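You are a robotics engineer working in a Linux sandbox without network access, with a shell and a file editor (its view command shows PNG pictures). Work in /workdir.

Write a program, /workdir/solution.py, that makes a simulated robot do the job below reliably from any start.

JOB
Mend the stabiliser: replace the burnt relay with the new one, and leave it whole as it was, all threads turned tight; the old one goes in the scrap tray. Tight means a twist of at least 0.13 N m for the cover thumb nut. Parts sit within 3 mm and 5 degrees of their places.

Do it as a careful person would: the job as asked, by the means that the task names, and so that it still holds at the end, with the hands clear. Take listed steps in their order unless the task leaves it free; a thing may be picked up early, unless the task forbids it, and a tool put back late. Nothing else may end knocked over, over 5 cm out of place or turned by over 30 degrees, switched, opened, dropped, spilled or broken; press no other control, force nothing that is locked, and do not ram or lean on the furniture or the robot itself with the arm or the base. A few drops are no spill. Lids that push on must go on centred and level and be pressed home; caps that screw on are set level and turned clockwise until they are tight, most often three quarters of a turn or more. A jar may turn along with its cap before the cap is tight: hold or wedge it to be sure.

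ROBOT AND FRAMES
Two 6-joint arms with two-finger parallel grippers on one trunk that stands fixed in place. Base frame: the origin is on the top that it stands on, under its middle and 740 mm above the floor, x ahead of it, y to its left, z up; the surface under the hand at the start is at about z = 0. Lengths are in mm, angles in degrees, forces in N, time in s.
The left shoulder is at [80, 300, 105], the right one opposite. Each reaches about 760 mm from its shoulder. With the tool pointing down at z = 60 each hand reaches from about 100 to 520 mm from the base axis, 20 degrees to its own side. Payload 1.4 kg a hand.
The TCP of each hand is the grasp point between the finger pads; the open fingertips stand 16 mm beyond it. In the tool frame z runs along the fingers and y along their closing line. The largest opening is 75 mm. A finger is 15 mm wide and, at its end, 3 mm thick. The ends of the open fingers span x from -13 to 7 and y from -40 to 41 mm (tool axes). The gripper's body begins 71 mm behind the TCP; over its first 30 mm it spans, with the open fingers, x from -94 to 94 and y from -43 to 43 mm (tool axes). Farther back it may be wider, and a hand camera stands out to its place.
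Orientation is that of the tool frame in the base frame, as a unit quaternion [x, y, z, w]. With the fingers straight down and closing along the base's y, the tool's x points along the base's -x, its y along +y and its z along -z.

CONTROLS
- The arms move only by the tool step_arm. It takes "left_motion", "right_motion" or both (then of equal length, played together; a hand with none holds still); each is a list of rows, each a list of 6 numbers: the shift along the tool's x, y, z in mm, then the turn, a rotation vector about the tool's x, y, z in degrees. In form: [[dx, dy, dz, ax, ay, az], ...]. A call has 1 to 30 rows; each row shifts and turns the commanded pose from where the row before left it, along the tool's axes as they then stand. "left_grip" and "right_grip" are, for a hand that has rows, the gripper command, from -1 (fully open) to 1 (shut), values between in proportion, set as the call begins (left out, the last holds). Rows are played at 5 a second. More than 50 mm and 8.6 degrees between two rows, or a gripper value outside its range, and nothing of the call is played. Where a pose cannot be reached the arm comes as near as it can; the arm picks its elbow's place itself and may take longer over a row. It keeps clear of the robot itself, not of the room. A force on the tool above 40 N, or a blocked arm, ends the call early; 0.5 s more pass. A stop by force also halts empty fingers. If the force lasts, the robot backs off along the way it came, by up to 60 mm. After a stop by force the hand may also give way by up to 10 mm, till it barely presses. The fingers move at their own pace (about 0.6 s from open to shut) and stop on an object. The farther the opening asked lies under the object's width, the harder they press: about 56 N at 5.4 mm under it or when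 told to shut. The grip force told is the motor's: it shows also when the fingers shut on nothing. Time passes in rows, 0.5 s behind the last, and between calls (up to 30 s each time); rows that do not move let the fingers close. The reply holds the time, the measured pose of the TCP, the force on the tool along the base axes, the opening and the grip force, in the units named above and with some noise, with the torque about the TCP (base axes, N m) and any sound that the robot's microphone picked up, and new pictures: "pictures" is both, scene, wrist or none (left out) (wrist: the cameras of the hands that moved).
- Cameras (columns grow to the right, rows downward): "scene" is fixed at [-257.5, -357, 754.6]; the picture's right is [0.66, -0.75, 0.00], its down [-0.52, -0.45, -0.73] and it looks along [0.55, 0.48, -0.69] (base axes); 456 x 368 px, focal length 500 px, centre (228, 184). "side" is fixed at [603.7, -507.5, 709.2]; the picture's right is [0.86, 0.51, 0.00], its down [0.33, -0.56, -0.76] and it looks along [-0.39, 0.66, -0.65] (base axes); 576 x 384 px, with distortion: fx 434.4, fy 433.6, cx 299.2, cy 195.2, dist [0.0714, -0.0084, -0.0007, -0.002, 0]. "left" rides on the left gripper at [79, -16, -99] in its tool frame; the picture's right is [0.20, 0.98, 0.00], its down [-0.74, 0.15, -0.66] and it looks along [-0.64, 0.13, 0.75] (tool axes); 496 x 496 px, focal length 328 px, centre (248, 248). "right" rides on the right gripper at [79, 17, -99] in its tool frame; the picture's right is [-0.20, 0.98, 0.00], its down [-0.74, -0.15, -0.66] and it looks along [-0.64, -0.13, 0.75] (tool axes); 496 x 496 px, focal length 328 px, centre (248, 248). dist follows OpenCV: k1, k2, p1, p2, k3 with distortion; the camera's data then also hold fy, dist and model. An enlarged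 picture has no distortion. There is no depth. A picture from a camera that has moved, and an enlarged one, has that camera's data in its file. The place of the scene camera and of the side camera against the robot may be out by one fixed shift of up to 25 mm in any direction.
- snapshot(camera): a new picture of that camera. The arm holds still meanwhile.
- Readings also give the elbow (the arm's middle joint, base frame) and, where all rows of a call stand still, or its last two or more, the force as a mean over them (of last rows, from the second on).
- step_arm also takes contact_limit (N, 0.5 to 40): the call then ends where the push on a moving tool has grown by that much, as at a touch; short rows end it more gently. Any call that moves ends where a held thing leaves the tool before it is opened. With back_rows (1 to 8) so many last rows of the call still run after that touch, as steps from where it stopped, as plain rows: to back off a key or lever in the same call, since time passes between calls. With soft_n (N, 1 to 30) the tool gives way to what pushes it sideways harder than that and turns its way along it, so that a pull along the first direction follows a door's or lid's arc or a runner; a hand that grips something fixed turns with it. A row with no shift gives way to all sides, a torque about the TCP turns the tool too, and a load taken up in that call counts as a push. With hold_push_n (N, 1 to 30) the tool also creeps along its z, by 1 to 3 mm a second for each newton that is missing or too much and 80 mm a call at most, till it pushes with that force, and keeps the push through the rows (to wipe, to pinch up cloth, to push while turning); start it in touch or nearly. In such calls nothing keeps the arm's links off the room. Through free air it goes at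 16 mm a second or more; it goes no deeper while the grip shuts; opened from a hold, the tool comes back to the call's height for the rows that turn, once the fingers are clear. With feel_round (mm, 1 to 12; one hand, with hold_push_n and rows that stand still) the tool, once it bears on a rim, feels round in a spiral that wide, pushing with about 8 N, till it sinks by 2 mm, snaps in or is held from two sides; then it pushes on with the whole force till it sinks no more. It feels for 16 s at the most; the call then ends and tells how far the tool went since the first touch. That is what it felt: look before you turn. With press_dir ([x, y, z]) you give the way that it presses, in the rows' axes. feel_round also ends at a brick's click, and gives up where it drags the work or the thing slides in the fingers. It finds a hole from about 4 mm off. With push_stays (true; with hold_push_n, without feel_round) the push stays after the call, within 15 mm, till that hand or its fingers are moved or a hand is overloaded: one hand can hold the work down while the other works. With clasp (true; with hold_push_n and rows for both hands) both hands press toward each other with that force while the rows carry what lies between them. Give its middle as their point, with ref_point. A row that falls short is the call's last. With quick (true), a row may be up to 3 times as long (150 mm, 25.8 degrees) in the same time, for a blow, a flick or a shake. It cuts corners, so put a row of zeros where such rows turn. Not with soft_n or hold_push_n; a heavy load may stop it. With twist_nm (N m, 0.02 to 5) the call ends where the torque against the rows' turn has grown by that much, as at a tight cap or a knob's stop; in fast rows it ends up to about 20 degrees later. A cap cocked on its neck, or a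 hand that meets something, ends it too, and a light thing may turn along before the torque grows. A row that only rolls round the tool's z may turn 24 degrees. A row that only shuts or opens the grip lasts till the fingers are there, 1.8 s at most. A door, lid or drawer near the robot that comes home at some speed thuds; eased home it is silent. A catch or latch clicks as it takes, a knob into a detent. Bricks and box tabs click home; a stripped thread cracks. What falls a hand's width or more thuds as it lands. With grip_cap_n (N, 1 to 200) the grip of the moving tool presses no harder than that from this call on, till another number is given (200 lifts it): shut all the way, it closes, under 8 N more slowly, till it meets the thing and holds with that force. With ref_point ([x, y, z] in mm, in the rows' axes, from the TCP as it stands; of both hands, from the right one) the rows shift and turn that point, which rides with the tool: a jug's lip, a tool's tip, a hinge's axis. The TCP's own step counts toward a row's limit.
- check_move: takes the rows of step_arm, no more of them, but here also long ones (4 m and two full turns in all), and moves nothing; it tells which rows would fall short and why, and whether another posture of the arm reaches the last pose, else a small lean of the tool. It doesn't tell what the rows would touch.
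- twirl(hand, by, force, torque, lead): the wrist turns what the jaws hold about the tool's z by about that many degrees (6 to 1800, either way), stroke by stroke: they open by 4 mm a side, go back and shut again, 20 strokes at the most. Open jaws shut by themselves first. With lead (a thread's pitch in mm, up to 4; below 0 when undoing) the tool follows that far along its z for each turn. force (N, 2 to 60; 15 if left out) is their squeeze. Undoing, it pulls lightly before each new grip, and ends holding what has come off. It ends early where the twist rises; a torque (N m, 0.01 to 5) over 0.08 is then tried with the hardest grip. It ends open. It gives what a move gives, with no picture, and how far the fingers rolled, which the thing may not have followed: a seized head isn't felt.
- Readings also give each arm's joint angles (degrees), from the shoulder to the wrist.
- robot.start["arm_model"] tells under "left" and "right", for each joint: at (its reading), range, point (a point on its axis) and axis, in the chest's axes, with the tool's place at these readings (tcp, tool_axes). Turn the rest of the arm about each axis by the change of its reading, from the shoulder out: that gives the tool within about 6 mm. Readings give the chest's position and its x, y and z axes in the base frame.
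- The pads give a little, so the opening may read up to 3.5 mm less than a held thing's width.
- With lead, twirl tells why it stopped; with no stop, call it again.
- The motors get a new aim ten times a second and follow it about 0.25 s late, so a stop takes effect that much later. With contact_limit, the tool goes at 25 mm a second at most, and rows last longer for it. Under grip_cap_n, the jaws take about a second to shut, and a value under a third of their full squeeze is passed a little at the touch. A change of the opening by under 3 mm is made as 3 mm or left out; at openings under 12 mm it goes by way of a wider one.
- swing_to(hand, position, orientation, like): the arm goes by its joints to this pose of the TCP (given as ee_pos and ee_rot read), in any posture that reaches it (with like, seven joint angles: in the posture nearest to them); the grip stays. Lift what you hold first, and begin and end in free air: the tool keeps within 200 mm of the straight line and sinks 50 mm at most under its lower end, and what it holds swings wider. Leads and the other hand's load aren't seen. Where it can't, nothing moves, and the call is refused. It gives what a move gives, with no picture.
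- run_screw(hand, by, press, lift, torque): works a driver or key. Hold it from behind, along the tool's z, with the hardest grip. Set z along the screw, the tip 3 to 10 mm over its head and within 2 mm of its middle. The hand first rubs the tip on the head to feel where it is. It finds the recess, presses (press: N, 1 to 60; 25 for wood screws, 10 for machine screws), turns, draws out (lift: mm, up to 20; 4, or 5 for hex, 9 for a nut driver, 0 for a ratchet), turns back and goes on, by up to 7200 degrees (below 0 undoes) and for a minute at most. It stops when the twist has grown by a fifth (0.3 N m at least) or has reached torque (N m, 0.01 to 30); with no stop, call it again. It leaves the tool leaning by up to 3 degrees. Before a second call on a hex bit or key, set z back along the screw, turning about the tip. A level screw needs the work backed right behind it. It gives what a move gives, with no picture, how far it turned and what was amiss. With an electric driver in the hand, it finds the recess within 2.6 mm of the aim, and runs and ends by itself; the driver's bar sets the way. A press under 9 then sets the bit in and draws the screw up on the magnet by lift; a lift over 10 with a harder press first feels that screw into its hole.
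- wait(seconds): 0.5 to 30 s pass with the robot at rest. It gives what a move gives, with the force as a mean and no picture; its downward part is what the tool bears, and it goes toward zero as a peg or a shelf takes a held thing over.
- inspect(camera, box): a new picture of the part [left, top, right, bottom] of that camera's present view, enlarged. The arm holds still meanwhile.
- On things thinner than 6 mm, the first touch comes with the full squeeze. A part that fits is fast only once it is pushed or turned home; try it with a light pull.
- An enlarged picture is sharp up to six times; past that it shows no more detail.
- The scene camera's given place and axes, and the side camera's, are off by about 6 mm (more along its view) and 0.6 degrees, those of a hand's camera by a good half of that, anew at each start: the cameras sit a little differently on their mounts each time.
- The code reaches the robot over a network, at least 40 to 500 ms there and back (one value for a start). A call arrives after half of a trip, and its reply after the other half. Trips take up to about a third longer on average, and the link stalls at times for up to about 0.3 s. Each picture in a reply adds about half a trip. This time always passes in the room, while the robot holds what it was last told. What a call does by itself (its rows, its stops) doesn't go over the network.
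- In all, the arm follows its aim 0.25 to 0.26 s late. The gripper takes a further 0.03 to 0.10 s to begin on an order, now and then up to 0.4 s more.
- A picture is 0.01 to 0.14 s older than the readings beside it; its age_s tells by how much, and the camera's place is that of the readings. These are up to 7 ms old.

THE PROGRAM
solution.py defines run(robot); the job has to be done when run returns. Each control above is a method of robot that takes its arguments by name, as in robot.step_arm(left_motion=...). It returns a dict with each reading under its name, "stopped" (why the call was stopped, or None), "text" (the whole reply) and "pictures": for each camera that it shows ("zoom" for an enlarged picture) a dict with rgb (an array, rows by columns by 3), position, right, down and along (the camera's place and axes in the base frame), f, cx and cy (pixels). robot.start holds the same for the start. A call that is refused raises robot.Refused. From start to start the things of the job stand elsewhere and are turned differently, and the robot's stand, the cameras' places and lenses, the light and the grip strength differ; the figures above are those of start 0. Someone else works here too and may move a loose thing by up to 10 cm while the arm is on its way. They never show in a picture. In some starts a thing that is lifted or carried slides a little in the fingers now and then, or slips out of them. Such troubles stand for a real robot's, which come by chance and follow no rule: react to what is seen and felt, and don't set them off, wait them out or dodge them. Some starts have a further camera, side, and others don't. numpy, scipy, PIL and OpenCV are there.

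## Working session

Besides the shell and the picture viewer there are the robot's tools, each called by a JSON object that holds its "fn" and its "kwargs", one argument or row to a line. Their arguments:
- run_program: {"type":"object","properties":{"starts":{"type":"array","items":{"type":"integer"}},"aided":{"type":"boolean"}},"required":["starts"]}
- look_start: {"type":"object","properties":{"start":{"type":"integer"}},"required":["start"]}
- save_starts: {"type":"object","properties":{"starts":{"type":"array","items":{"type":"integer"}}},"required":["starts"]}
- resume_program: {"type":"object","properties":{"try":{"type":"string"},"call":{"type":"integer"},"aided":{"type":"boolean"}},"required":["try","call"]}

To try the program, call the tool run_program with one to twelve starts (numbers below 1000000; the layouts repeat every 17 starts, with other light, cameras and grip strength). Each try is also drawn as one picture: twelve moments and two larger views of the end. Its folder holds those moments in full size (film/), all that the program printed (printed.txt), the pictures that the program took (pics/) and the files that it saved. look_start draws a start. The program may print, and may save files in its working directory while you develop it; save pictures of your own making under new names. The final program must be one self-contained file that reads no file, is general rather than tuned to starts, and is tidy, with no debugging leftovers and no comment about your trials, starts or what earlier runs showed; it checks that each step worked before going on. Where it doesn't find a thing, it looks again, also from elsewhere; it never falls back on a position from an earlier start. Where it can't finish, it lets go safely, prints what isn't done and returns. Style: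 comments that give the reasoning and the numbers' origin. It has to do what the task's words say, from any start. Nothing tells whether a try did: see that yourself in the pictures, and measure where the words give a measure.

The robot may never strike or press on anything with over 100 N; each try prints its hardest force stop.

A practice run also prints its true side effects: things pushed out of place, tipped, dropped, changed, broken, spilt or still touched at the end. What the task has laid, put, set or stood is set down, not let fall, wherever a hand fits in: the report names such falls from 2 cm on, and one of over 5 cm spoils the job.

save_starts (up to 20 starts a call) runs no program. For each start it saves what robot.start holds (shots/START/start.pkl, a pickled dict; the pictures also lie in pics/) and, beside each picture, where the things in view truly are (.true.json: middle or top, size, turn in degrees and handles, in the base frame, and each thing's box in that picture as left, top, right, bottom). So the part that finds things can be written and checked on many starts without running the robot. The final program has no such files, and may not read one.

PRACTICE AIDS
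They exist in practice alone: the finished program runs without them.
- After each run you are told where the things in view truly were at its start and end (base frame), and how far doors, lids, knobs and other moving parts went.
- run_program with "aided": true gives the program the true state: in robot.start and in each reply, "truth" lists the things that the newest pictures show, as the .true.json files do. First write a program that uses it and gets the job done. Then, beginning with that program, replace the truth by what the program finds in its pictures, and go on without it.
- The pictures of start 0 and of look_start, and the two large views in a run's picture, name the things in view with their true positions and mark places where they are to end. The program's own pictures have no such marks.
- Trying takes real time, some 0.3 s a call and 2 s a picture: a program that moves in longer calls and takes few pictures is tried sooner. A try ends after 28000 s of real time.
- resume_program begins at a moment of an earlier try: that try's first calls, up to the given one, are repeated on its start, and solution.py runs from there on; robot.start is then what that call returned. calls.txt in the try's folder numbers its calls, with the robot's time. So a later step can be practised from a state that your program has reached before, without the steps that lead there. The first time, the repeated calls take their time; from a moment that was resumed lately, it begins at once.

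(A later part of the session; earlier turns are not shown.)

```bash
cd /workdir; cat src/a_geom.py src/c_shapes.py src/d_chain.py src/e_room.py
```

```text
import cv2
import numpy as np
from scipy import ndimage
from scipy.optimize import least_squares
from scipy.spatial.transform import Rotation

# ---------------------------------------------------------------- geometry
# Poses are 4 x 4 matrices, lengths are in mm and angles in degrees. Most of these helpers also
# take whole arrays, so that thousands of poses can be weighed at once.

EX, EY, EZ = np.eye(3)
norm, inv = np.linalg.norm, np.linalg.inv


def unit(v):
    v = np.asarray(v, float)
    return v / (norm(v, axis=-1, keepdims=True) + 1e-12)


def vector(x=0.0, y=0.0, z=0.0):
    return np.stack(np.broadcast_arrays(x, y, z), -1).astype(float)


def grid(*axes):
    """Every combination of the values, as one flat array for each axis."""
    return [a.ravel().astype(float) for a in np.meshgrid(*axes, indexing="ij")]


def turn(v):
    v = np.radians(np.asarray(v, float))
    return Rotation.from_rotvec(v.reshape(-1, 3)).as_matrix().reshape(v.shape + (3,))


def rotvec(R):
    R = np.asarray(R)[..., :3, :3]
    return np.degrees(Rotation.from_matrix(R.reshape(-1, 3, 3)).as_rotvec()).reshape(R.shape[:-1])


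def pose(p=(0, 0, 0), R=np.eye(3)):
    p, R = np.asarray(p, float), np.asarray(R)[..., :3, :3]
    T = np.zeros(np.broadcast_shapes(p.shape[:-1], R.shape[:-2]) + (4, 4))
    T[..., :3, :3], T[..., :3, 3], T[..., 3, 3] = R, p, 1
    return T


def place(T):
    return T[..., :3, 3]


def shift(x=0.0, y=0.0, z=0.0):
    return pose(vector(x, y, z))


def spin(x=0.0, y=0.0, z=0.0):
    return pose(R=turn(vector(x, y, z)))


def screw(d):
    """The pose with the shift d[:3] and the rotation vector d[3:]."""
    d = np.asarray(d, float)
    return pose(d[..., :3], turn(d[..., 3:]))


def unscrew(T):
    return np.concatenate([place(T), rotvec(T)], -1)


def carry(T, X):
    X = np.asarray(X, float)
    return X @ np.swapaxes(T[..., :3, :3], -1, -2) + (T[..., None, :3, 3] if X.ndim > 1 else place(T))


def heading(v):
    return np.degrees(np.arctan2(v[..., 1], v[..., 0]))


def bearing(angle):
    return vector(np.cos(np.radians(angle)), np.sin(np.radians(angle)))


def wrap(angle, period=360.0):
    return (angle + period / 2) % period - period / 2


def between(a, b):
    return np.degrees(np.arccos(np.clip((unit(a) * unit(b)).sum(-1), -1, 1)))


def corners(low, high, bevel=0.0):
    """The corners of a box; with bevel, those of a box whose edges are cut back by that much."""
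    middle, half = np.add(high, low) / 2, np.subtract(high, low) / 2
    signs = vector(*grid(*[(-1, 1)] * 3))
    return np.vstack([middle + signs * (half - bevel * (1 - axis)) for axis in np.eye(3)[:3 if bevel else 1]])


# ------------------------------------------------------------------ shapes
# Sizes were measured by fitting these outlines to many pictures. The stabiliser's frame lies on
# the table under its middle; x points from its front panel to its back, y along its length.

COVER_BOX = ((-60.9, -93, 45.6), (60.9, 93, 122))
HANDLE_BOX = ((-6.8, -40.5, 140), (6.8, 40.5, 152))
STUDS = (vector(-36, 72), vector(36, -72))
COVER_TOP, HOLE_RADIUS, STUD_TOP, NUT_HEIGHT, NUT_RADIUS = 122.0, 4.3, 133.0, 12.9, 11.2
NUT_BOXES = (((-10, -10, 0), (10, 10, NUT_HEIGHT)),)
CHASSIS_BOX = ((-64, -96, 6), (64, 96, 46))
CORE_BOX = ((-6.6, -6.7, 46), (22.6, 58.5, 103.4))
COIL_BOX = ((-24, 8, 54), (40, 44, 94))
SOCKET, SOCKET_RADIUS, SOCKET_TOP = vector(-12, -46), 17.0, 62.0
# A relay's frame lies in the underside of its square flange; z leads away from the pins, and the
# key faces -x. Pressed home, it is turned like the stabiliser.
SEAT = pose(SOCKET + 66 * EZ)
RELAY_MIDDLE, RELAY_TOP, PIN_TIP = 15.2, 48.4, -17.9
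RELAY_BOXES = (((-17.5, -17.5, 0), (17.5, 17.5, RELAY_TOP)), ((-10, -10, PIN_TIP), (10, 10, 0)))
# On a relay's top a white mark points to the key; the new one also has a white label there.
MARKS = {"burnt relay": [((-15.5, -2), (-8.5, 2))], "new relay": [((-15.5, -2), (-8.5, 2)), ((-5.2, -14), (11.8, 14))]}
# The holder has a round hole for the pins, so a relay stands in it on its boss, turned any way.
HOLDER_BOX, STAND = ((-30, -30, 0), (30, 30, 20)), shift(z=24)
# The leaflet leans back by 30 degrees on a prop. Its frame lies in the middle of its foot, with y
# up the printed face and z out of it.
LEAFLET, LEAFLET_LEAN = (422.0, 303.0), spin(z=-90) @ spin(x=60)


def cover_shape(eye, nuts=()):
    """The cover, with these of its two nuts screwed down on it."""
    rows = [block(eye, *COVER_BOX, BLUE, 1, 0.4, step=5)]
    for i, stud in enumerate(STUDS):
        rows.append(ring(stud + (COVER_TOP + NUT_HEIGHT) * EZ, NUT_RADIUS, YELLOW) if i in nuts else
                    ring(stud + COVER_TOP * EZ, HOLE_RADIUS, DARK, 1, 12))
    handle = outline(eye, corners(*HANDLE_BOX, 2), np.negative(BLUE), 0.5, 5)
    return np.vstack([unhidden(np.vstack(rows), eye, HANDLE_BOX), handle])


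def chassis_shape(eye):
    socket = drum(SOCKET, SOCKET_RADIUS, 46, SOCKET_TOP)
    studs = [rod(eye, s, 3.9, 48, 118, YELLOW) for s in STUDS] + [rod(eye, s, 2.7, 124, 131, LIGHT, 1, 2) for s in STUDS]
    rows = np.vstack([outline(eye, corners(*CHASSIS_BOX, 2), ANY), outline(eye, socket, DARK, 1, 1.5), *studs])
    core = outline(eye, corners(*CORE_BOX, 1), DARK, 0.7)
    return unhidden(np.vstack([unhidden(rows, eye, CORE_BOX), core]), eye, COIL_BOX)


def relay_shape(eye, new=True):
    """The new relay has a clear amber case with a red coil in it, the burnt one a dark case.
    Flange, boss and spigot are all black, so their edges show only against other things."""
    flange_box, case_box = ((-17.4, -17.4, 0), (17.4, 17.4, 4.4)), ((-17.5, -17.5, 4.4), RELAY_BOXES[0][1])
    plug_boxes = ((-14.5, -8, -4), (14.5, 8, 0)), ((-8, -14.5, -4), (8, 14.5, 0)), RELAY_BOXES[1]
    case = outline(eye, corners(*RELAY_BOXES[0], 1.9), YELLOW if new else DARK, 1, 2)
    flange = outline(eye, corners(*flange_box, 0.6), DARK, 1, 2)
    boss = outline(eye, drum(0, 14.7, -3.9, 0), DARK, 1, 2)
    spigot = outline(eye, drum(0, 3.7, PIN_TIP, -4), DARK, 1, 1.2)
    rows = [unhidden(case[case[:, 2] > 6], eye, flange_box), unhidden(flange[flange[:, 2] >= 2], eye, case_box),
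            apart(unhidden(flange[flange[:, 2] < 2], eye, case_box), eye, *plug_boxes),
            apart(np.vstack([boss[boss[:, 2] < -0.3], spigot[spigot[:, 2] < -15]]), eye, flange_box, case_box)]
    if new:
        rows.append(unhidden(rod(eye, 4 * EX, 8.8, 10, 32, RED, 0.5, 2), eye, flange_box))
    if unit(eye - RELAY_TOP * EZ)[2] > 0.2:
        rows += [frame(*mark, RELAY_TOP, WHITE, 2.0) for mark in MARKS["new relay" if new else "burnt relay"]]
    return np.vstack(rows)


def burnt_shape(eye):
    return relay_shape(eye, False)


def holder_shape(eye):
    return np.vstack([outline(eye, corners(*HOLDER_BOX), RED, 1, 3), ring(20 * EZ, 11, DARK)])


def tray_shape(eye):
    return outline(eye, np.vstack([drum(vector(41 * x, 51 * y), 9, 0, 25) for x in (-1, 1) for y in (-1, 1)]), RED)


def nut_shape(eye):
    """A thumb nut, with the origin in the middle of its underside."""
    return np.vstack([outline(eye, drum(0, NUT_RADIUS, 4, NUT_HEIGHT), YELLOW, 1, 1.5),
                      ring(NUT_HEIGHT * EZ, 3.0, DARK, 0.7, 12)])


def leaflet_shape(eye):
    return frame((-LEAFLET[0] / 2, 0), (LEAFLET[0] / 2, LEAFLET[1]), 0, LIGHT, 8)


NUTS = ("first nut", "second nut")
SHAPES = {"chassis": chassis_shape, "cover": cover_shape, "first nut": nut_shape, "second nut": nut_shape,
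          "new relay": relay_shape, "burnt relay": burnt_shape, "holder": holder_shape, "tray": tray_shape}
# What the hands have to keep clear of.
BOXES = {
    "chassis": [((-67, -96, 0), (64, 96, 46)), CORE_BOX, COIL_BOX, (SOCKET + [-16, -16, 46], SOCKET + [16, 16, 62])]
    + [(stud + [-3.5, -3.5, 46], stud + [3.5, 3.5, STUD_TOP]) for stud in STUDS]
    + [(post + [-4, -4, 46], post + [4, 4, 73]) for post in vector(*grid((-54, 54), (-86, 86)))],
    "cover": [COVER_BOX, ((-7, -41, 122), (7, 41, 152))],
    "first nut": NUT_BOXES,
    "second nut": NUT_BOXES,
    "new relay": RELAY_BOXES,
    "burnt relay": RELAY_BOXES,
    "holder": [HOLDER_BOX],
    "tray": [((-50, -60, 0), (50, 60, 4)), ((-50, -60, 0), (-46, 60, 25)), ((46, -60, 0), (50, 60, 25)),
             ((-50, -60, 0), (50, -56, 25)), ((-50, 56, 0), (50, 60, 25))],
}
# Colours against the grey table: the logarithms of red over green, of blue over green and of the
# brightness, as their usual values and how far they scatter.
TINTS = {
    "chassis": ((0.05, -0.2, 0.6), (0.1, 0.12, 0.3)),
    "cover": ((-0.42, 0.27, -0.3), (0.17, 0.15, 0.5)),
    "first nut": ((0.24, -1.0, -0.3), (0.15, 0.35, 0.5)),
    "second nut": ((0.24, -1.0, -0.3), (0.15, 0.35, 0.5)),
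    "new relay": ((0.55, -0.55, -1.0), (0.33, 0.25, 0.5)),
    "burnt relay": ((0.2, -0.12, -1.0), (0.13, 0.12, 0.4)),
    "holder": ((0.6, 0.22, 0.25), (0.22, 0.13, 0.5)),
    "tray": ((1.4, -0.18, -0.5), (0.35, 0.15, 0.5)),
}


def middle(name, T):
    return carry(T, np.mean(BOXES[name][0], 0))


def size(name):
    """The radius of a ball around the thing's middle that holds it."""
    points = np.reshape(BOXES[name], (-1, 3))
    return norm(points - np.mean(BOXES[name][0], 0), axis=1).max()


def stances(name):
    """The poses that a thing may rest in on a level top, with its middle over the origin."""
    if "relay" in name:
        lying = spin(z=np.arange(0, 360, 30)) @ shift(z=17.5) @ spin(x=-90) @ shift(z=-RELAY_MIDDLE)
        return np.concatenate([lying, spin(z=[0, 30, 60]) @ shift(z=RELAY_TOP) @ spin(x=180)])
    alike = {"chassis": 360, "cover": 180, "tray": 180, "holder": 90}.get(name, 1)
    return spin(z=np.arange(-alike // 2, alike // 2, 22.5)) @ shift(z=-BOXES[name][0][0][2])


# The fingers' outlines as the left hand's camera sees them (the right hand is its mirror image):
# which finger, whether the edge is its back, and the two ends as x, way out from the pad, z.
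FINGER_EDGES = (
    (-1, True, (5.48, 2.75, 15.85), (5.47, 7.16, -8.82)),
    (-1, True, (5.77, 6.35, -8.81), (5.7, 24.55, -52.14)),
    (-1, False, (-4.68, -0.91, 15.08), (-57.56, 2.64, -39.87)),
    (1, True, (5.86, 3.3, 12.45), (5.84, 8.75, -17.3)),
    (1, True, (6.08, 9.79, -17.29), (5.66, 22.49, -46.64)),
    (1, False, (-5.57, -0.48, 15.27), (-51.94, 2.43, -35.44)),
    (1, False, (7.16, 0.16, 15.61), (-4.59, 0.13, 15.84)),
)
# Hulls that hide things from the camera: a finger (as above) and the rail that carries both.
FINGER_HULLS = (
    ((7.3, -1, 17.5), (-6, -1, 17.5), (7.3, 3.5, 17.5), (-6, 3.5, 17.5), (7.3, 9, -13), (7.3, -1, -13), (-31, 0, -13)),
    ((7.3, 8, -11), (7.3, -1, -11), (-29, 0, -11), (7.3, 28, -55), (7.3, 0, -55), (-73, 2, -55), (-73, 28, -55)),
)
RAIL_BOX = ((-90, -60, -74), (14, 60, -70))
# Balls (x, y, z, radius) that fill a finger, and the rest of the hand with its camera.
FINGER_BALLS = ((5, 1.5, 14, 2.5), (-3, 1.5, 14, 2.5), (4, 3, 0, 4), (-14, 3, 0, 4.5), (2, 5, -15, 7), (-24, 5, -15, 8),
                (-1, 8, -32, 11), (-20, 8, -32, 11), (-38, 8, -32, 12), (-6, 12, -54, 17), (-33, 12, -54, 17),
                (-58, 12, -54, 17), (-80, 12, -59, 17))
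HAND_BALLS = np.array([(x, y, -86, 24) for x in (-8, -44, -80) for y in (-40, 0, 40)]
                      + [(-44, 0, -125, 42), (84, -16, -106, 25), (50, -14, -116, 15), (15, -10, -126, 15)], float)


def finger_points(points, finger, opening, mirror):
    points = np.array(points, float)
    points[:, 1] = mirror * finger * (points[:, 1] + opening / 2)
    return points


def finger_shape(opening, mirror):
    rows = []
    for finger, back, a, b in FINGER_EDGES:
        a, b = finger_points([a, b], finger, opening, mirror)
        inward = mirror * finger * (-EY if back else EY)
        rows.append(line(a + 0.1 * (b - a), b - 0.1 * (b - a), inward, DARK, 1, 1.5 if b[2] > -20 else 3))
    return np.vstack(rows)


# -------------------------------------------------------------- kinematics

def tool_pose(p, yaw, tilt=0.0, roll=0.0):
    """Fingers down at p, tipped by tilt towards the heading yaw and rolled about themselves."""
    return pose(p) @ spin(z=yaw) @ spin(y=180 - np.asarray(tilt)) @ spin(z=roll)


class Chain:
    """An arm's geometry: a turret, three joints that pitch, one that swings the hand sideways and
    one that rolls it. The last two axes meet in the wrist, so the joints can be solved directly."""

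    def __init__(self, start, side):
        model = start["arm_model"][side]
        self.joints = [i for i, (low, high) in enumerate(model["range"]) if high > low]
        chest = pose(start["chest position"], np.array(start["chest axes"]).T)
        self.home = np.array(model["at"])[self.joints]
        self.low, self.high = np.array(model["range"])[self.joints].T
        self.points = points = carry(chest, np.array(model["point"])[self.joints])
        self.axes = axes = unit(np.array(model["axis"])[self.joints] @ chest[:3, :3].T)
        self.tool = chest @ pose(model["tcp"], turn(rotvec(np.array(model["tool_axes"]).T)))
        self.base = points[0] * [1, 1, 0]
        self.twists = np.zeros((6, 4, 4))
        self.twists[:, :3, :3] = np.cross(np.eye(3), axes[:, None])
        self.twists[:, :3, 3] = np.cross(points, axes)
        self.wrist = points[5] + axes[5] * ((points[4] - points[5]) @ axes[5])
        self.lengths = norm(np.diff([*points[1:4], self.wrist], axis=0), axis=1)
        self.signs = np.sign([axes[0, 2], 1, 1, 1, axes[4] @ np.cross(self.tool[:3, 2], axes[3]),
                              axes[5] @ self.tool[:3, 2]])
        self.offsets = self.home - self.signs * self.angles(self.tool)[0]

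    def links(self, q):
        """What the joint angles q do to each link, from where it is in the model's own posture."""
        a = np.radians(q - self.home)[..., None, None]
        steps = np.eye(4) + np.sin(a) * self.twists + (1 - np.cos(a)) * (self.twists @ self.twists)
        links = [steps[..., 0, :, :]]
        for j in range(1, 6):
            links.append(links[-1] @ steps[..., j, :, :])
        return links

    def forward(self, q):
        return self.links(q)[5] @ self.tool

    def angles(self, T):
        """The six angles of the posture with the elbow up, and by how many mm the arm is too short."""
        wrist, z = carry(T @ inv(self.tool), self.wrist), T[..., :3, 2]
        yaw = heading(wrist - self.base)
        out, across = bearing(yaw), bearing(yaw + 90)
        swing = np.arcsin(np.clip((z * across).sum(-1), -1, 1))
        pitch = np.arctan2((z * out).sum(-1), z[..., 2]) % (2 * np.pi)
        upper, fore, last = self.lengths
        r = norm((wrist - self.base)[..., :2], axis=-1) - last * np.sin(pitch)
        r = r - norm((self.points[1] - self.base)[:2])
        h = wrist[..., 2] - last * np.cos(pitch) - self.points[1, 2]
        span = np.hypot(r, h)
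        elbow = np.arccos(np.clip((span ** 2 - upper ** 2 - fore ** 2) / (2 * upper * fore), -1, 1))
        shoulder = np.arctan2(r, h) - np.arctan2(fore * np.sin(elbow), upper + fore * np.cos(elbow))
        roll = np.arctan2((T[..., :3, 0] * across).sum(-1), (T[..., :3, 1] * across).sum(-1))
        angles = np.degrees([shoulder, elbow, pitch - shoulder - elbow, swing, roll])
        return np.stack([yaw, *angles], -1), np.maximum(span - upper - fore, 0)

    def backward(self, T):
        angles, short = self.angles(T)
        return self.offsets + self.signs * angles, short

    def slack(self, q):
        """How many degrees the joint nearest to its end stop has left."""
        return np.minimum(q - self.low, self.high - q).min(-1)


# --------------------------------------------------------------- obstacles

class Stuck(Exception):
    """A step that can't be finished; the text tells what went wrong."""


class Lost(Stuck):
    """A thing isn't where it was thought to be."""

    def __init__(self, name, why):
        super().__init__(f"the {name} {why}")
        self.name = name


def beads(a, b, first, last, n):
    """n balls (x, y, z, radius) from a to b, their radius going from first to last."""
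    return np.linspace([*a, first], [*b, last], n)


def balls_of(boxes, wanted):
    """Balls of about that radius which together fill the boxes."""
    out = []
    for low, high in boxes:
        extent = np.subtract(high, low)
        radius = min(wanted, extent.min() / 2)
        axes = [np.linspace(a + radius, b - radius, int(np.ceil((b - a - 2 * radius) / (1.5 * wanted))) + 1)
                for a, b in zip(low, high)]
        centres = vector(*grid(*axes))
        out.append(np.c_[centres, np.full(len(centres), 1.25 * radius)])
    return np.vstack(out)


def carry_balls(T, balls):
    centres = carry(T, balls[:, :3])
    return np.concatenate([centres, np.broadcast_to(balls[:, 3:], centres.shape[:-1] + (1,))], -1)


def ball_gap(a, b):
    """The least gap between two sets of balls."""
    A, B = a[..., :3], b[..., :3]
    square = (A ** 2).sum(-1)[..., None] + (B ** 2).sum(-1)[..., None, :] - 2 * A @ np.swapaxes(B, -1, -2)
    return (np.sqrt(np.maximum(square, 0)) - a[..., 3:] - b[..., None, :, 3]).min((-1, -2))


class Room:
    """What stands on the table, by name: each thing is a pose and some boxes in its own axes.
    While small things may lie anywhere, the table counts as being as high as they are."""

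    def __init__(self):
        self.things, self.arms, self.table = {}, [], 0.0

    def __getitem__(self, name):
        return self.things[name][0]

    def __contains__(self, name):
        return name in self.things

    def put(self, name, T, boxes=None):
        self.things[name] = (T, np.array(BOXES[name] if boxes is None else boxes, float))

    def take(self, name):
        self.things.pop(name, None)

    def gap(self, balls, skip=()):
        """The least gap between the balls and any thing; below 0 where they meet."""
        gap = np.full(balls.shape[:-1], np.inf) if "table" in skip else balls[..., 2] - self.table
        for name, (T, boxes) in self.things.items():
            if name not in skip:
                X = carry(inv(T), balls[..., :3])
                for low, high in boxes:
                    x, y, z = (np.maximum(low[k] - X[..., k], X[..., k] - high[k]) for k in range(3))
                    outside = np.sqrt(np.maximum(x, 0) ** 2 + np.maximum(y, 0) ** 2 + np.maximum(z, 0) ** 2)
                    gap = np.minimum(gap, outside + np.minimum(np.maximum(np.maximum(x, y), z), 0))
        return (gap - balls[..., 3]).min(-1)

    def top(self, points):
        """The points, which lie on the table, raised to the top of whatever stands there."""
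        tops = points.copy()
        for name, (T, boxes) in self.things.items():
            if name in BOXES and T[2, 2] > 0.99:
                X = carry(inv(T), points)[..., :2]
                for low, high in boxes:
                    within = ((X > low[:2]) & (X < high[:2])).all(-1)
                    tops[within, 2] = np.maximum(tops[within, 2], T[2, 3] + high[2])
        return tops

    def in_sight(self, points, eye, skip=(), looker=None):
        """Which of the points show from eye past the things and the arms. What the looker's own
        hand hides is marked in its pictures."""
        clear = np.ones(len(points), bool)
        for name, (T, boxes) in self.things.items():
            if name not in skip:
                clear &= ~blocked(carry(inv(T), points), carry(inv(T), eye), boxes)
        for arm in self.arms:
            *links, hand, load = arm.bulk_now()
            balls = np.vstack([*links, load] + [hand] * (arm is not looker))
            along = unit(points - eye) @ (balls[:, :3] - eye).T
            met = ((balls[:, :3] - eye) ** 2).sum(1) - along ** 2 < balls[:, 3] ** 2
            clear &= ~(met & (along > 0) & (along < norm(points - eye, axis=1)[:, None])).any(1)
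        return clear
```

```bash
cd /workdir; cat src/f_arm.py
```

```text
# -------------------------------------------------------------------- arms

rng = np.random.default_rng(0)
# For each thing: the jaws' reading when they hold it, and their opening beside it.
GRIPS = {"cover": (13.8, 38), "first nut": (19.7, 38), "second nut": (19.7, 38),
         "new relay": (34.3, 50), "burnt relay": (34.3, 50)}
# The joints follow their command like springs of so many N m a radian.
STIFFNESS = np.array([80, 80, 80, 10, 10, 10])


class Arm(Chain):
    """One arm. self.T is where its fingers truly are: the reading, corrected for the joints' zero
    errors, which calibrate() finds from pictures, and for their sag."""

    def __init__(self, robot, side, room, start):
        super().__init__(start, side)
        self.robot, self.side, self.room = robot, side, room
        room.arms.append(self)
        self.mirror = 1 if side == "left" else -1
        self.set_errors(np.zeros(11))
        self.doubt = (8.0, 2.5)
        self.sounds, self.mishaps = [], np.zeros((0, 6))
        self.body = Room()
        self.body.things.update(room.things)
        self.body.put(side, pose(self.base), [((-50, -55, 0), (58, 55, 135))])
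        self.empty()
        self.note(start)
        self.whole = start["pictures"][side]
        self.mount = self.given_mount = inv(self.read) @ View(self.whole).T
        shoulder, elbow, knuckle = self.points[1:4]
        # The forearm sets out from 60 mm above the elbow; the motor of joint 5 juts out in front.
        knee = elbow + 60 * turn(-76.2 * self.axes[2]) @ unit(knuckle - elbow)
        motor = self.wrist + 55 * unit(np.cross(self.wrist - knuckle, self.axes[3]))
        self.bulk = ((1, beads(shoulder + 0.3 * (elbow - shoulder), elbow, 38, 44, 5)),
                     (2, beads(knee, knuckle, 42, 38, 6)), (3, beads(self.wrist, motor, 40, 38, 2)))

    def empty(self):
        self.held, self.grasp, self.load = None, None, np.zeros((0, 4))

    # -- kinematics

    def levers(self, q, point=(0, 0, 0)):
        """For each joint, how a point in the tool's axes shifts (in m) and turns when the joint
        turns by a radian. That is also the joint's share in a force and a torque at the point."""
        links = np.stack(self.links(q), -3)
        points, axes = (np.einsum("...jab,jb->...ja", links[..., :3, :3], v) for v in (self.points, self.axes))
        way = carry(links[..., 5:, :, :] @ self.tool, point) - points - place(links)
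        return np.concatenate([np.cross(axes, way) / 1000, axes], -1)

    def sag(self, q):
        """The gears yield to the hand's weight: degrees for each metre of its lever on a joint."""
        return self.levers(q, (-44, 0, -110))[..., 2] * [0, -1.8, 0, -4.4, -7.7, 0]

    def wound(self, q, wrench):
        """The command under which the arm holds the posture q against a force and a torque."""
        return q - np.degrees(self.levers(q) @ wrench / STIFFNESS)

    def strength(self, q):
        """The most that the hand can push up or down with. The command may lead it by about
        90 mm, and a force of 40 N would stop it."""
        return np.minimum(0.09 / (self.levers(q)[..., 2] ** 2 / STIFFNESS).sum(-1), 36)

    def set_errors(self, errors):
        """Six zero errors, then a shift and a tilt of the whole arm. The readings have been made to
        agree with the fingers' place in the start posture, and with their pitch under its sag."""
        self.errors, self.zero = errors, errors[:6]
        home = self.forward(self.home + self.zero + self.sag(self.home))
        self.stand = pose(place(self.tool)) @ screw(np.r_[errors[6:], 0] - [0, 0, 0, 0, 0.83, 0]) @ pose(-place(home))

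    def true_pose(self, q):
        return self.stand @ self.forward(q + self.zero + self.sag(q))

    def solve(self, T):
        """The joint readings that put the fingers at T, and how many degrees the joints have left
        there: below 0 where T is out of reach."""
        q, short = self.backward(inv(self.stand) @ T)
        q = q - self.zero - self.sag(q - self.zero)
        return q, np.where(short > 0, -short, self.slack(q))

    def nearest(self, T):
        """Like solve, but where joint 4 would pass its stop the hand leans outward instead."""
        for _ in range(6):
            q = self.solve(T)[0]
            lean = np.maximum(q[..., 3] - (self.high[3] - 1.5), 0)
            if lean.max() < 0.05:
                break
            T = pose(place(T), turn(-0.75 * lean[..., None] * bearing(self.signs[0] * q[..., 0] + 90)) @ T[..., :3, :3])
        return np.clip(q, self.low + 1, self.high - 1)

    def facing(self, p, tilt=0.0, roll=0.0):
        """The pose at p with the fingers tipped away from this arm's base."""
        return tool_pose(p, heading(p - self.base), tilt, roll)

    # -- clearance

    def hand(self, opening):
        fingers = [finger_points(FINGER_BALLS, finger, opening, self.mirror) for finger in (-1, 1)]
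        return np.vstack(fingers + [HAND_BALLS * [1, self.mirror, 1, 1]])

    def balls(self, q, opening=None):
        """Upper arm, forearm, wrist, hand and load; with an opening, the hand is taken to be empty."""
        links = [self.stand @ link for link in self.links(q + self.zero + self.sag(q))]
        front = (self.hand(self.opening), self.load) if opening is None else (self.hand(opening), self.load[:0])
        return [carry_balls(links[j], balls) for j, balls in self.bulk] + [
            carry_balls(links[5] @ self.tool, balls) for balls in front]

    def bulk_now(self):
        return self.balls(self.q)

    def gap(self, q, opening=None, skip=()):
        """How near the arm and its load come to the things, to the other arm and to the arm itself.
        The links' shapes are known only roughly, so they count as 12 mm nearer. The robot keeps
        the hand off its own body by its readings, which may be 30 mm off; so they count too."""
        upper, fore, wrist, hand, load = self.balls(q, opening)
        front = np.concatenate([hand, load], -2)
        links = np.minimum(self.room.gap(np.concatenate([fore, wrist], -2), skip),
                           self.room.gap(upper, (*skip, self.side)))
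        gap = np.minimum(np.minimum(self.room.gap(front, skip), ball_gap(front, upper)), links - 12)
        read = carry_balls(self.forward(q), self.hand(self.opening if opening is None else opening))
        gap = np.minimum(gap, self.body.gap(read, ("table",)) + 2)
        for other in self.room.arms:
            if other is not self and "arms" not in skip:
                mine = np.concatenate([upper, fore, wrist, front], -2)
                gap = np.minimum(gap, ball_gap(mine, np.vstack(other.bulk_now())) - 10)
        return gap

    def cost(self, T, opening, skip=()):
        """What speaks against working at the poses T and coming down to them from 40 mm above:
        infinite where that can't be done, else the larger the nearer to end stops and things."""
        q, slack = self.solve(T)
        cost, ok = np.full(slack.shape, np.inf), slack > 6
        if ok.any():
            gap = self.gap(q[ok], opening, (*skip, "arms"))
            cost[ok] = np.where(gap > 1.0, 6 / slack[ok] + 2 / np.maximum(gap, 1.0), np.inf)
        ok = np.isfinite(cost)
        if ok.any():
            above = shift(z=40) @ T[ok]
            q = self.nearest(above)
            fine = norm(place(self.true_pose(q)) - place(above), axis=-1) < 3
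            cost[ok] += np.where(fine & (self.gap(q, opening, (*skip, "arms")) > 1.0), 0, np.inf)
        # Where something went wrong before, another posture is tried if there is one.
        return cost + 5 * np.exp(-(norm(self.solve(T)[0][..., None, :] - self.mishaps, axis=-1) / 25) ** 2).sum(-1)

    def route(self, goal, margin=14.0):
        """Postures that lead to the goal. If the direct way isn't free, the hand first draws up
        and in and comes down at the end, by the least that gives the margin."""
        ends = np.array([self.q, goal])
        spare = np.minimum(self.gap(ends) - 1.5, margin)

        def free(a, b, first, last):
            # Beside an obstacle the margin starts at what is there and grows with the distance.
            n = int(np.clip(abs(b - a).max() / 2.5, 4, 50))
            way = np.linspace(a, b, n + 1)
            run = np.cumsum(norm(np.diff(place(self.forward(way)), axis=0, prepend=place(self.forward(way[:1]))), axis=-1), 0)
            need = np.minimum(np.minimum(first + 0.15 * run, last + 0.15 * (run[-1] - run)), margin)
            return (self.gap(way) >= need).all(0)

        if free(*ends, *spare):
            return ends[1:]
        for reach in (0.4, 1.0, 1.0, 2.0, 2.0):
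            vias = []
            for q, at_end in zip(ends, spare):
                T = self.true_pose(q)
                yaw = self.signs[0] * q[0]
                step = vector(*rng.uniform([-110, -40, -10], [40, 40, 170], (60, 3)).T) * reach
                via = self.nearest(shift(*(step @ turn(yaw * EZ).T).T) @ T)
                via[:, 0] = np.clip(via[:, 0] + rng.normal(0, 12 * reach, 60) * (np.arange(60) % 2), self.low[0], self.high[0])
                if reach > 1:
                    via[::2, 3:] += (ends[:, 3:].mean(0) - q[3:]) * rng.uniform(0, 2, (30, 3))
                via = via[(self.gap(via) > margin) & (self.slack(via) > 0)]
                vias.append(via[free(np.broadcast_to(q, via.shape), via, at_end, margin)] if len(via) else via)
            ways = [np.array([self.q, a, b, goal]) for a in vias[0] for b in vias[1]]
            ways.sort(key=lambda way: norm(np.diff(way, axis=0) * [1, 1, 1, 0.6, 0.6, 0.3], axis=1).sum())
            for way in ways[:10] + ways[10::max(1, len(ways) // 25)]:
                if free(way[1], way[2], margin, margin):
                    return way[1:]
        raise Stuck(f"the {self.side} arm found no free way")

    # -- readings

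    def note(self, reply):
        key = self.side + "_"
        self.read = pose(reply[key + "ee_pos"], Rotation.from_quat(reply[key + "ee_rot"]).as_matrix())
        self.q = np.array(reply[key + "joint angles"])[self.joints]
        self.force, self.torque = np.array(reply[key + "force"]), np.array(reply[key + "wrist_torque"])
        self.opening, self.squeeze = reply[key + "opening"], reply[key + "grasp_force"]

    def error(self):
        return self.true_pose(self.q) @ inv(self.forward(self.q))

    @property
    def T(self):
        return self.error() @ self.read

    # -- pictures

    def view_of(self, picture):
        view = View(picture)
        view.camera, view.q, view.read = self, self.q, view.T @ inv(self.given_mount)
        view.tool = self.error() @ view.read
        view.T = view.tool @ self.mount
        hulls = [finger_points(hull, finger, self.opening, self.mirror) for finger in (-1, 1) for hull in FINGER_HULLS]
        for hull in hulls + [corners(*RAIL_BOX)]:
            view.hide(carry(view.tool, hull))
        return view

    def look(self, at=None, radius=30.0):
        """A picture from the hand's camera; with at, an enlarged one of the ball around it."""
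        if at is None:
            return self.view_of(self.robot.snapshot(camera=self.side)["pictures"][self.side])
        box = zoom_box(self.whole, carry(inv(self.T @ self.mount), at), radius)
        return self.view_of(self.robot.inspect(camera=self.side, box=box)["pictures"]["zoom"])

    def viewpoints(self, target, distance, elevation=(35, 85), azimuth=(-180, 180), aim=(0, -0.35), skip=()):
        """Free postures with the target in plain sight, nearest first. aim is where it shows, in
        focal lengths from the picture's middle: the fingers fill much of the lower half."""
        far, up, around, roll = rng.uniform(*np.array([distance, elevation, azimuth, (-180, 180)]).T, (6000, 4)).T
        ray = unit([*aim, 1])
        straighten = pose(R=turn(unit(np.cross(ray, EZ)) * between(ray, EZ)))
        cameras = tool_pose(target, around + 180, 90 - up, roll) @ shift(z=-far) @ straighten
        q, slack = self.solve(cameras @ inv(self.mount))
        order = np.argsort(norm((q - self.q) * [1, 1, 1, 1, 1, 0.6], axis=1))
        order = order[slack[order] > 3][:400]
        q, sight = q[order], np.linspace(target, place(cameras[order]), 25, axis=1)[:, 2:]
        sight = np.concatenate([sight, np.full(sight.shape[:-1] + (1,), 2.0)], -1)
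        good = (self.gap(q) > 20) & (self.room.gap(sight, (*skip, "table")) > 0)
        for other in self.room.arms:
            if other is not self and "arms" not in skip:
                good &= ball_gap(sight, np.vstack(other.bulk_now())) > 0
        return q[good]

    def find_mount(self):
        """The camera sits up to 10 mm off its given place; the fingers' outlines tell how far."""
        view = self.look()
        view.hidden[:] = 0
        fit = fit_edges([view], lambda eye: finger_shape(self.opening, self.mirror), view.tool,
                        [4, 4, 4, 0.35, 0.35, 0.35])
        if fit.quality > 0.7:
            self.mount = inv(fit.T) @ view.T
        return fit.quality > 0.7

    # -- motion

    def play(self, rows, grip=None, **options):
        options[self.side + "_motion"] = np.round(rows, 3).tolist()
        if grip is not None:
            options[self.side + "_grip"] = float(np.clip(1 - grip / 37.5, -1, 1))
        reply = self.robot.step_arm(**options)
        for arm in self.room.arms:
            arm.note(reply)
        self.sounds.append(reply.get("heard") or "")
        if self.held and self.opening < GRIPS[self.held][0] - 5:
            name, T = self.held, self.T @ inv(self.grasp)
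            self.empty()
            self.room.put(name, T)
            raise Lost(name, "slipped out of the fingers")
        if "would meet the robot's body" in reply["text"]:
            raise Stuck(f"the {self.side} arm would meet the robot's body")
        return reply["stopped"]

    def rest(self, rows=2, grip=None, **options):
        return self.play(np.zeros((rows, 6)), grip, **options)

    def trace(self, postures, start=None, **options):
        """Plays the steps between these joint readings; tells why it stopped, if it did."""
        poses = self.forward(np.asarray(postures))
        poses = poses if start is None else np.concatenate([start[None], poses])
        rows = unscrew(inv(poses[:-1]) @ poses[1:])
        # A row may shift by 50 mm and turn by 8.6 degrees; a longer one is played in parts.
        parts = 1 + (norm(rows.reshape(-1, 2, 3), axis=2) // [49, 8.5]).max(1).astype(int)
        rows = np.repeat(rows / parts[:, None], parts, 0)
        for i in range(0, len(rows), 30):
            stopped = self.play(rows[i:i + 30], **options)
            if stopped:
                return stopped
        return None

    def follow(self, postures, **options):
        """Like trace, but from the reading, which makes up for what the hand lags. The commanded
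        pose is turned against the reading by up to 2 degrees, or 5 mm in 150 mm; so a longer way
        is cut into legs."""
        way = np.vstack([place(self.read), place(self.forward(np.asarray(postures)))])
        legs = min(len(postures), 1 + int(norm(np.diff(way, axis=0), axis=1).sum() // 150))
        for leg in np.array_split(postures, legs):
            stopped = self.trace(leg, self.read, **options)
            if stopped:
                return stopped
        return None

    def straight(self, T, mm=20.0, degrees=6.0):
        """Joint readings along the straight way to T."""
        start = self.T
        way, twist = place(T) - place(start), rotvec(inv(start) @ T)
        n = int(np.ceil(max(norm(way) / mm, norm(twist) / degrees, 1e-3)))
        k = np.arange(1, n + 1)[:, None] / n
        return self.nearest(pose(place(start) + k * way, start[:3, :3] @ turn(k * twist)))

    def move(self, T, tol=1.5, tries=4, mm=20.0, degrees=6.0, **options):
        """Goes straight to T. The joints' friction leaves the hand a few mm short, so the rest is
        sent again until the readings are within tol (mm, and half as many degrees)."""
        for _ in range(tries):
            postures = self.straight(T, mm, degrees)
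            stopped = self.follow(postures, **options)
            if stopped:
                return stopped
            miss = unscrew(inv(self.read) @ self.forward(postures[-1]))
            if norm(miss[:3]) < tol and norm(miss[3:]) < max(tol / 2, 0.6):
                break
        return None

    def rolled(self):
        return self.angles(self.T)[0][5]

    def roll(self, to, grip, **options):
        """Gives the jaws time to do as told, and then rolls the hand about its own axis, which
        a row may do by 24 degrees."""
        by = to - self.rolled()
        n = int(abs(by) // 23) + 1
        return self.play([np.zeros(6)] * 2 + [np.r_[np.zeros(5), by / n]] * n, grip, **options)

    def lean(self, way, twist=(0, 0, 0)):
        """Puts the commanded pose further on (base axes) while the hand is held up by something."""
        row = (np.array([way, twist], float) @ self.read[:3, :3]).ravel() / 2
        return self.play([row, row, np.zeros(6), np.zeros(6)])

    def bear(self, force, most=8.0, twist=(0, 0, 0)):
        """One step towards bearing straight down with that force, or pulling up if it is below 0.
        Each joint's spring is wound up by its share, so the soft wrist doesn't tip over. Half of
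        any side load is taken off with it, which would make a fingertip slide or a plug jam."""
        felt = np.r_[self.force, self.torque]
        change = 0.5 * (np.r_[0, 0, 0, twist] - felt)
        change[2] = np.clip(force - felt[2], -most, most)
        return self.trace([self.wound(self.q, felt)] + [self.wound(self.q, felt + change)] * 3)

    def ease(self):
        """Takes a push or pull off, as far as it can be told from friction and a load's weight."""
        for _ in range(6):
            if not -12 < self.force[2] < 6:
                self.bear(0, 12)

    def lower(self, T, until, force, touch=0.0):
        """Sinks towards the pose T and returns the height above it at which the hand ends: under
        until, or where it has come to bear with that force. Steps of 3 mm, always downward, keep
        the joints sliding, so that the hand also steers sideways to within half a millimetre.
        The force is judged by the way that the hand falls behind, which friction doesn't falsify;
        higher than touch, the hand may still be crossing the dead band of its joints."""
        lead, height = 0.0, self.T[2, 3] - T[2, 3]
        while height > until and lead < (2 * force if height < touch + 4 else 30):
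            self.follow(self.straight(shift(z=height - 3) @ T))
            sunk, height = height - self.T[2, 3] + T[2, 3], self.T[2, 3] - T[2, 3]
            lead = 0.0 if sunk > 2 else lead + 3 - max(sunk, 0)
        return height

    def go(self, goal, pace=1.0, grip=None):
        """Goes to the joint readings goal through free air, and comes to rest there."""
        if grip is not None and abs(grip - self.opening) > 3:
            self.rest(1, grip)
        postures = [self.q]
        for q in self.route(goal):
            way = self.forward(np.linspace(postures[-1], q, 20))
            run = norm(unscrew(inv(way[:-1]) @ way[1:]).reshape(-1, 2, 3), axis=2).sum(0)
            n = int(np.ceil(max(run[0] / 32, run[1] / 6.5, abs(q - postures[-1]).max() / 6, 1) / pace))
            postures += list(np.linspace(postures[-1], q, n + 1)[1:])
        stopped = self.follow(postures[1:] + [goal] * 2)
        if stopped:
            raise Stuck(f"the {self.side} arm was stopped on its way: {stopped}")


class Camera:
    """A fixed camera; error is the correction of its given place."""

    def __init__(self, robot, name):
        self.robot, self.name, self.whole = robot, name, robot.start["pictures"][name]
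        self.error, self.doubt = np.eye(4), (14.0, 0.6)

    def look(self, at=None, radius=None):
        if at is None:
            view = View(self.robot.snapshot(camera=self.name)["pictures"][self.name])
        else:
            box = zoom_box(self.whole, carry(inv(self.error @ View(self.whole).T), at), radius)
            view = View(self.robot.inspect(camera=self.name, box=box)["pictures"]["zoom"])
        view.T, view.camera = self.error @ view.T, self
        return view


def zoom_box(picture, Xc, radius):
    """The box around a ball at Xc (camera axes), kept inside the picture and under 6 times."""
    h, w = picture["rgb"].shape[:2]
    half = np.clip(picture["f"] * radius / max(Xc[2], 1), min(h, w) / 12, min(h, w) / 2)
    u, v = Xc[:2] / max(Xc[2], 1) * picture["f"] + [picture["cx"], picture["cy"]]
    u, v = np.clip(u, half, w - half), np.clip(v, half, h - half)
    return [int(u - half), int(v - half), int(u + half), int(v + half)]


def seen_from(view, T, mm, degrees, own=(0, 0, 0, 0, 0, 0)):
    """The uncertainty of a thing's pose T: that of the camera that shows it, and its own, which is
    given along and about the base's axes."""
    A, B = np.eye(6), np.kron(np.eye(2), T[:3, :3].T)
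    A[:3, 3:] = np.cross(carry(inv(T), place(view.T)), np.eye(3)).T * np.pi / 180
    return A @ np.diag(np.repeat([mm, degrees], 3) ** 2.0) @ A.T + B @ np.diag(np.square(own, dtype=float)) @ B.T


def calibrate(sights, guess):
    """Finds the arms' errors and the stabiliser's pose on the table from sights of it: (arm, view,
    fit). Returns that pose and, for each sight, how many standard deviations it is off."""
    arms = list(dict.fromkeys(arm for arm, _, _ in sights))
    # Play in the gears leaves about 0.4 mm and 0.12 degrees that no fixed error explains.
    weights = np.array([inv(np.linalg.cholesky(fit.cov + seen_from(view, fit.T, 0.4, 0.12))) for _, view, fit in sights])
    seen = np.array([inv(fit.T) @ view.T @ inv(view.read @ arm.mount) @ arm.forward(view.q) for arm, view, fit in sights])
    owner, q = np.array([arms.index(arm) for arm, _, _ in sights]), np.array([view.q for _, view, _ in sights])

    def located(x):
        return guess @ screw(np.r_[x[0], x[1], 0, 0, 0, x[2]])

    def misses(x):
        tools = np.zeros(seen.shape)
        for k, arm in enumerate(arms):
            arm.set_errors(x[3 + 11 * k:14 + 11 * k])
            tools[owner == k] = arm.true_pose(q[owner == k])
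        return np.einsum("nab,nb->na", weights, unscrew(seen @ inv(tools) @ located(x)))

    # The errors' usual sizes: half a degree at the big joints, 1 to 3 degrees at the wrist.
    spread = np.r_[30, 30, 10, np.tile([0.5, 0.5, 0.5, 2, 1.5, 2.5, 1.2, 1.2, 1.2, 0.25, 0.4], len(arms))]
    x = least_squares(lambda x: np.r_[misses(x).ravel(), x / spread],
                      np.r_[0, 0, 0, np.concatenate([arm.errors for arm in arms])], loss="soft_l1", f_scale=2).x
    return located(x), np.sqrt((misses(x) ** 2).mean(1))
```

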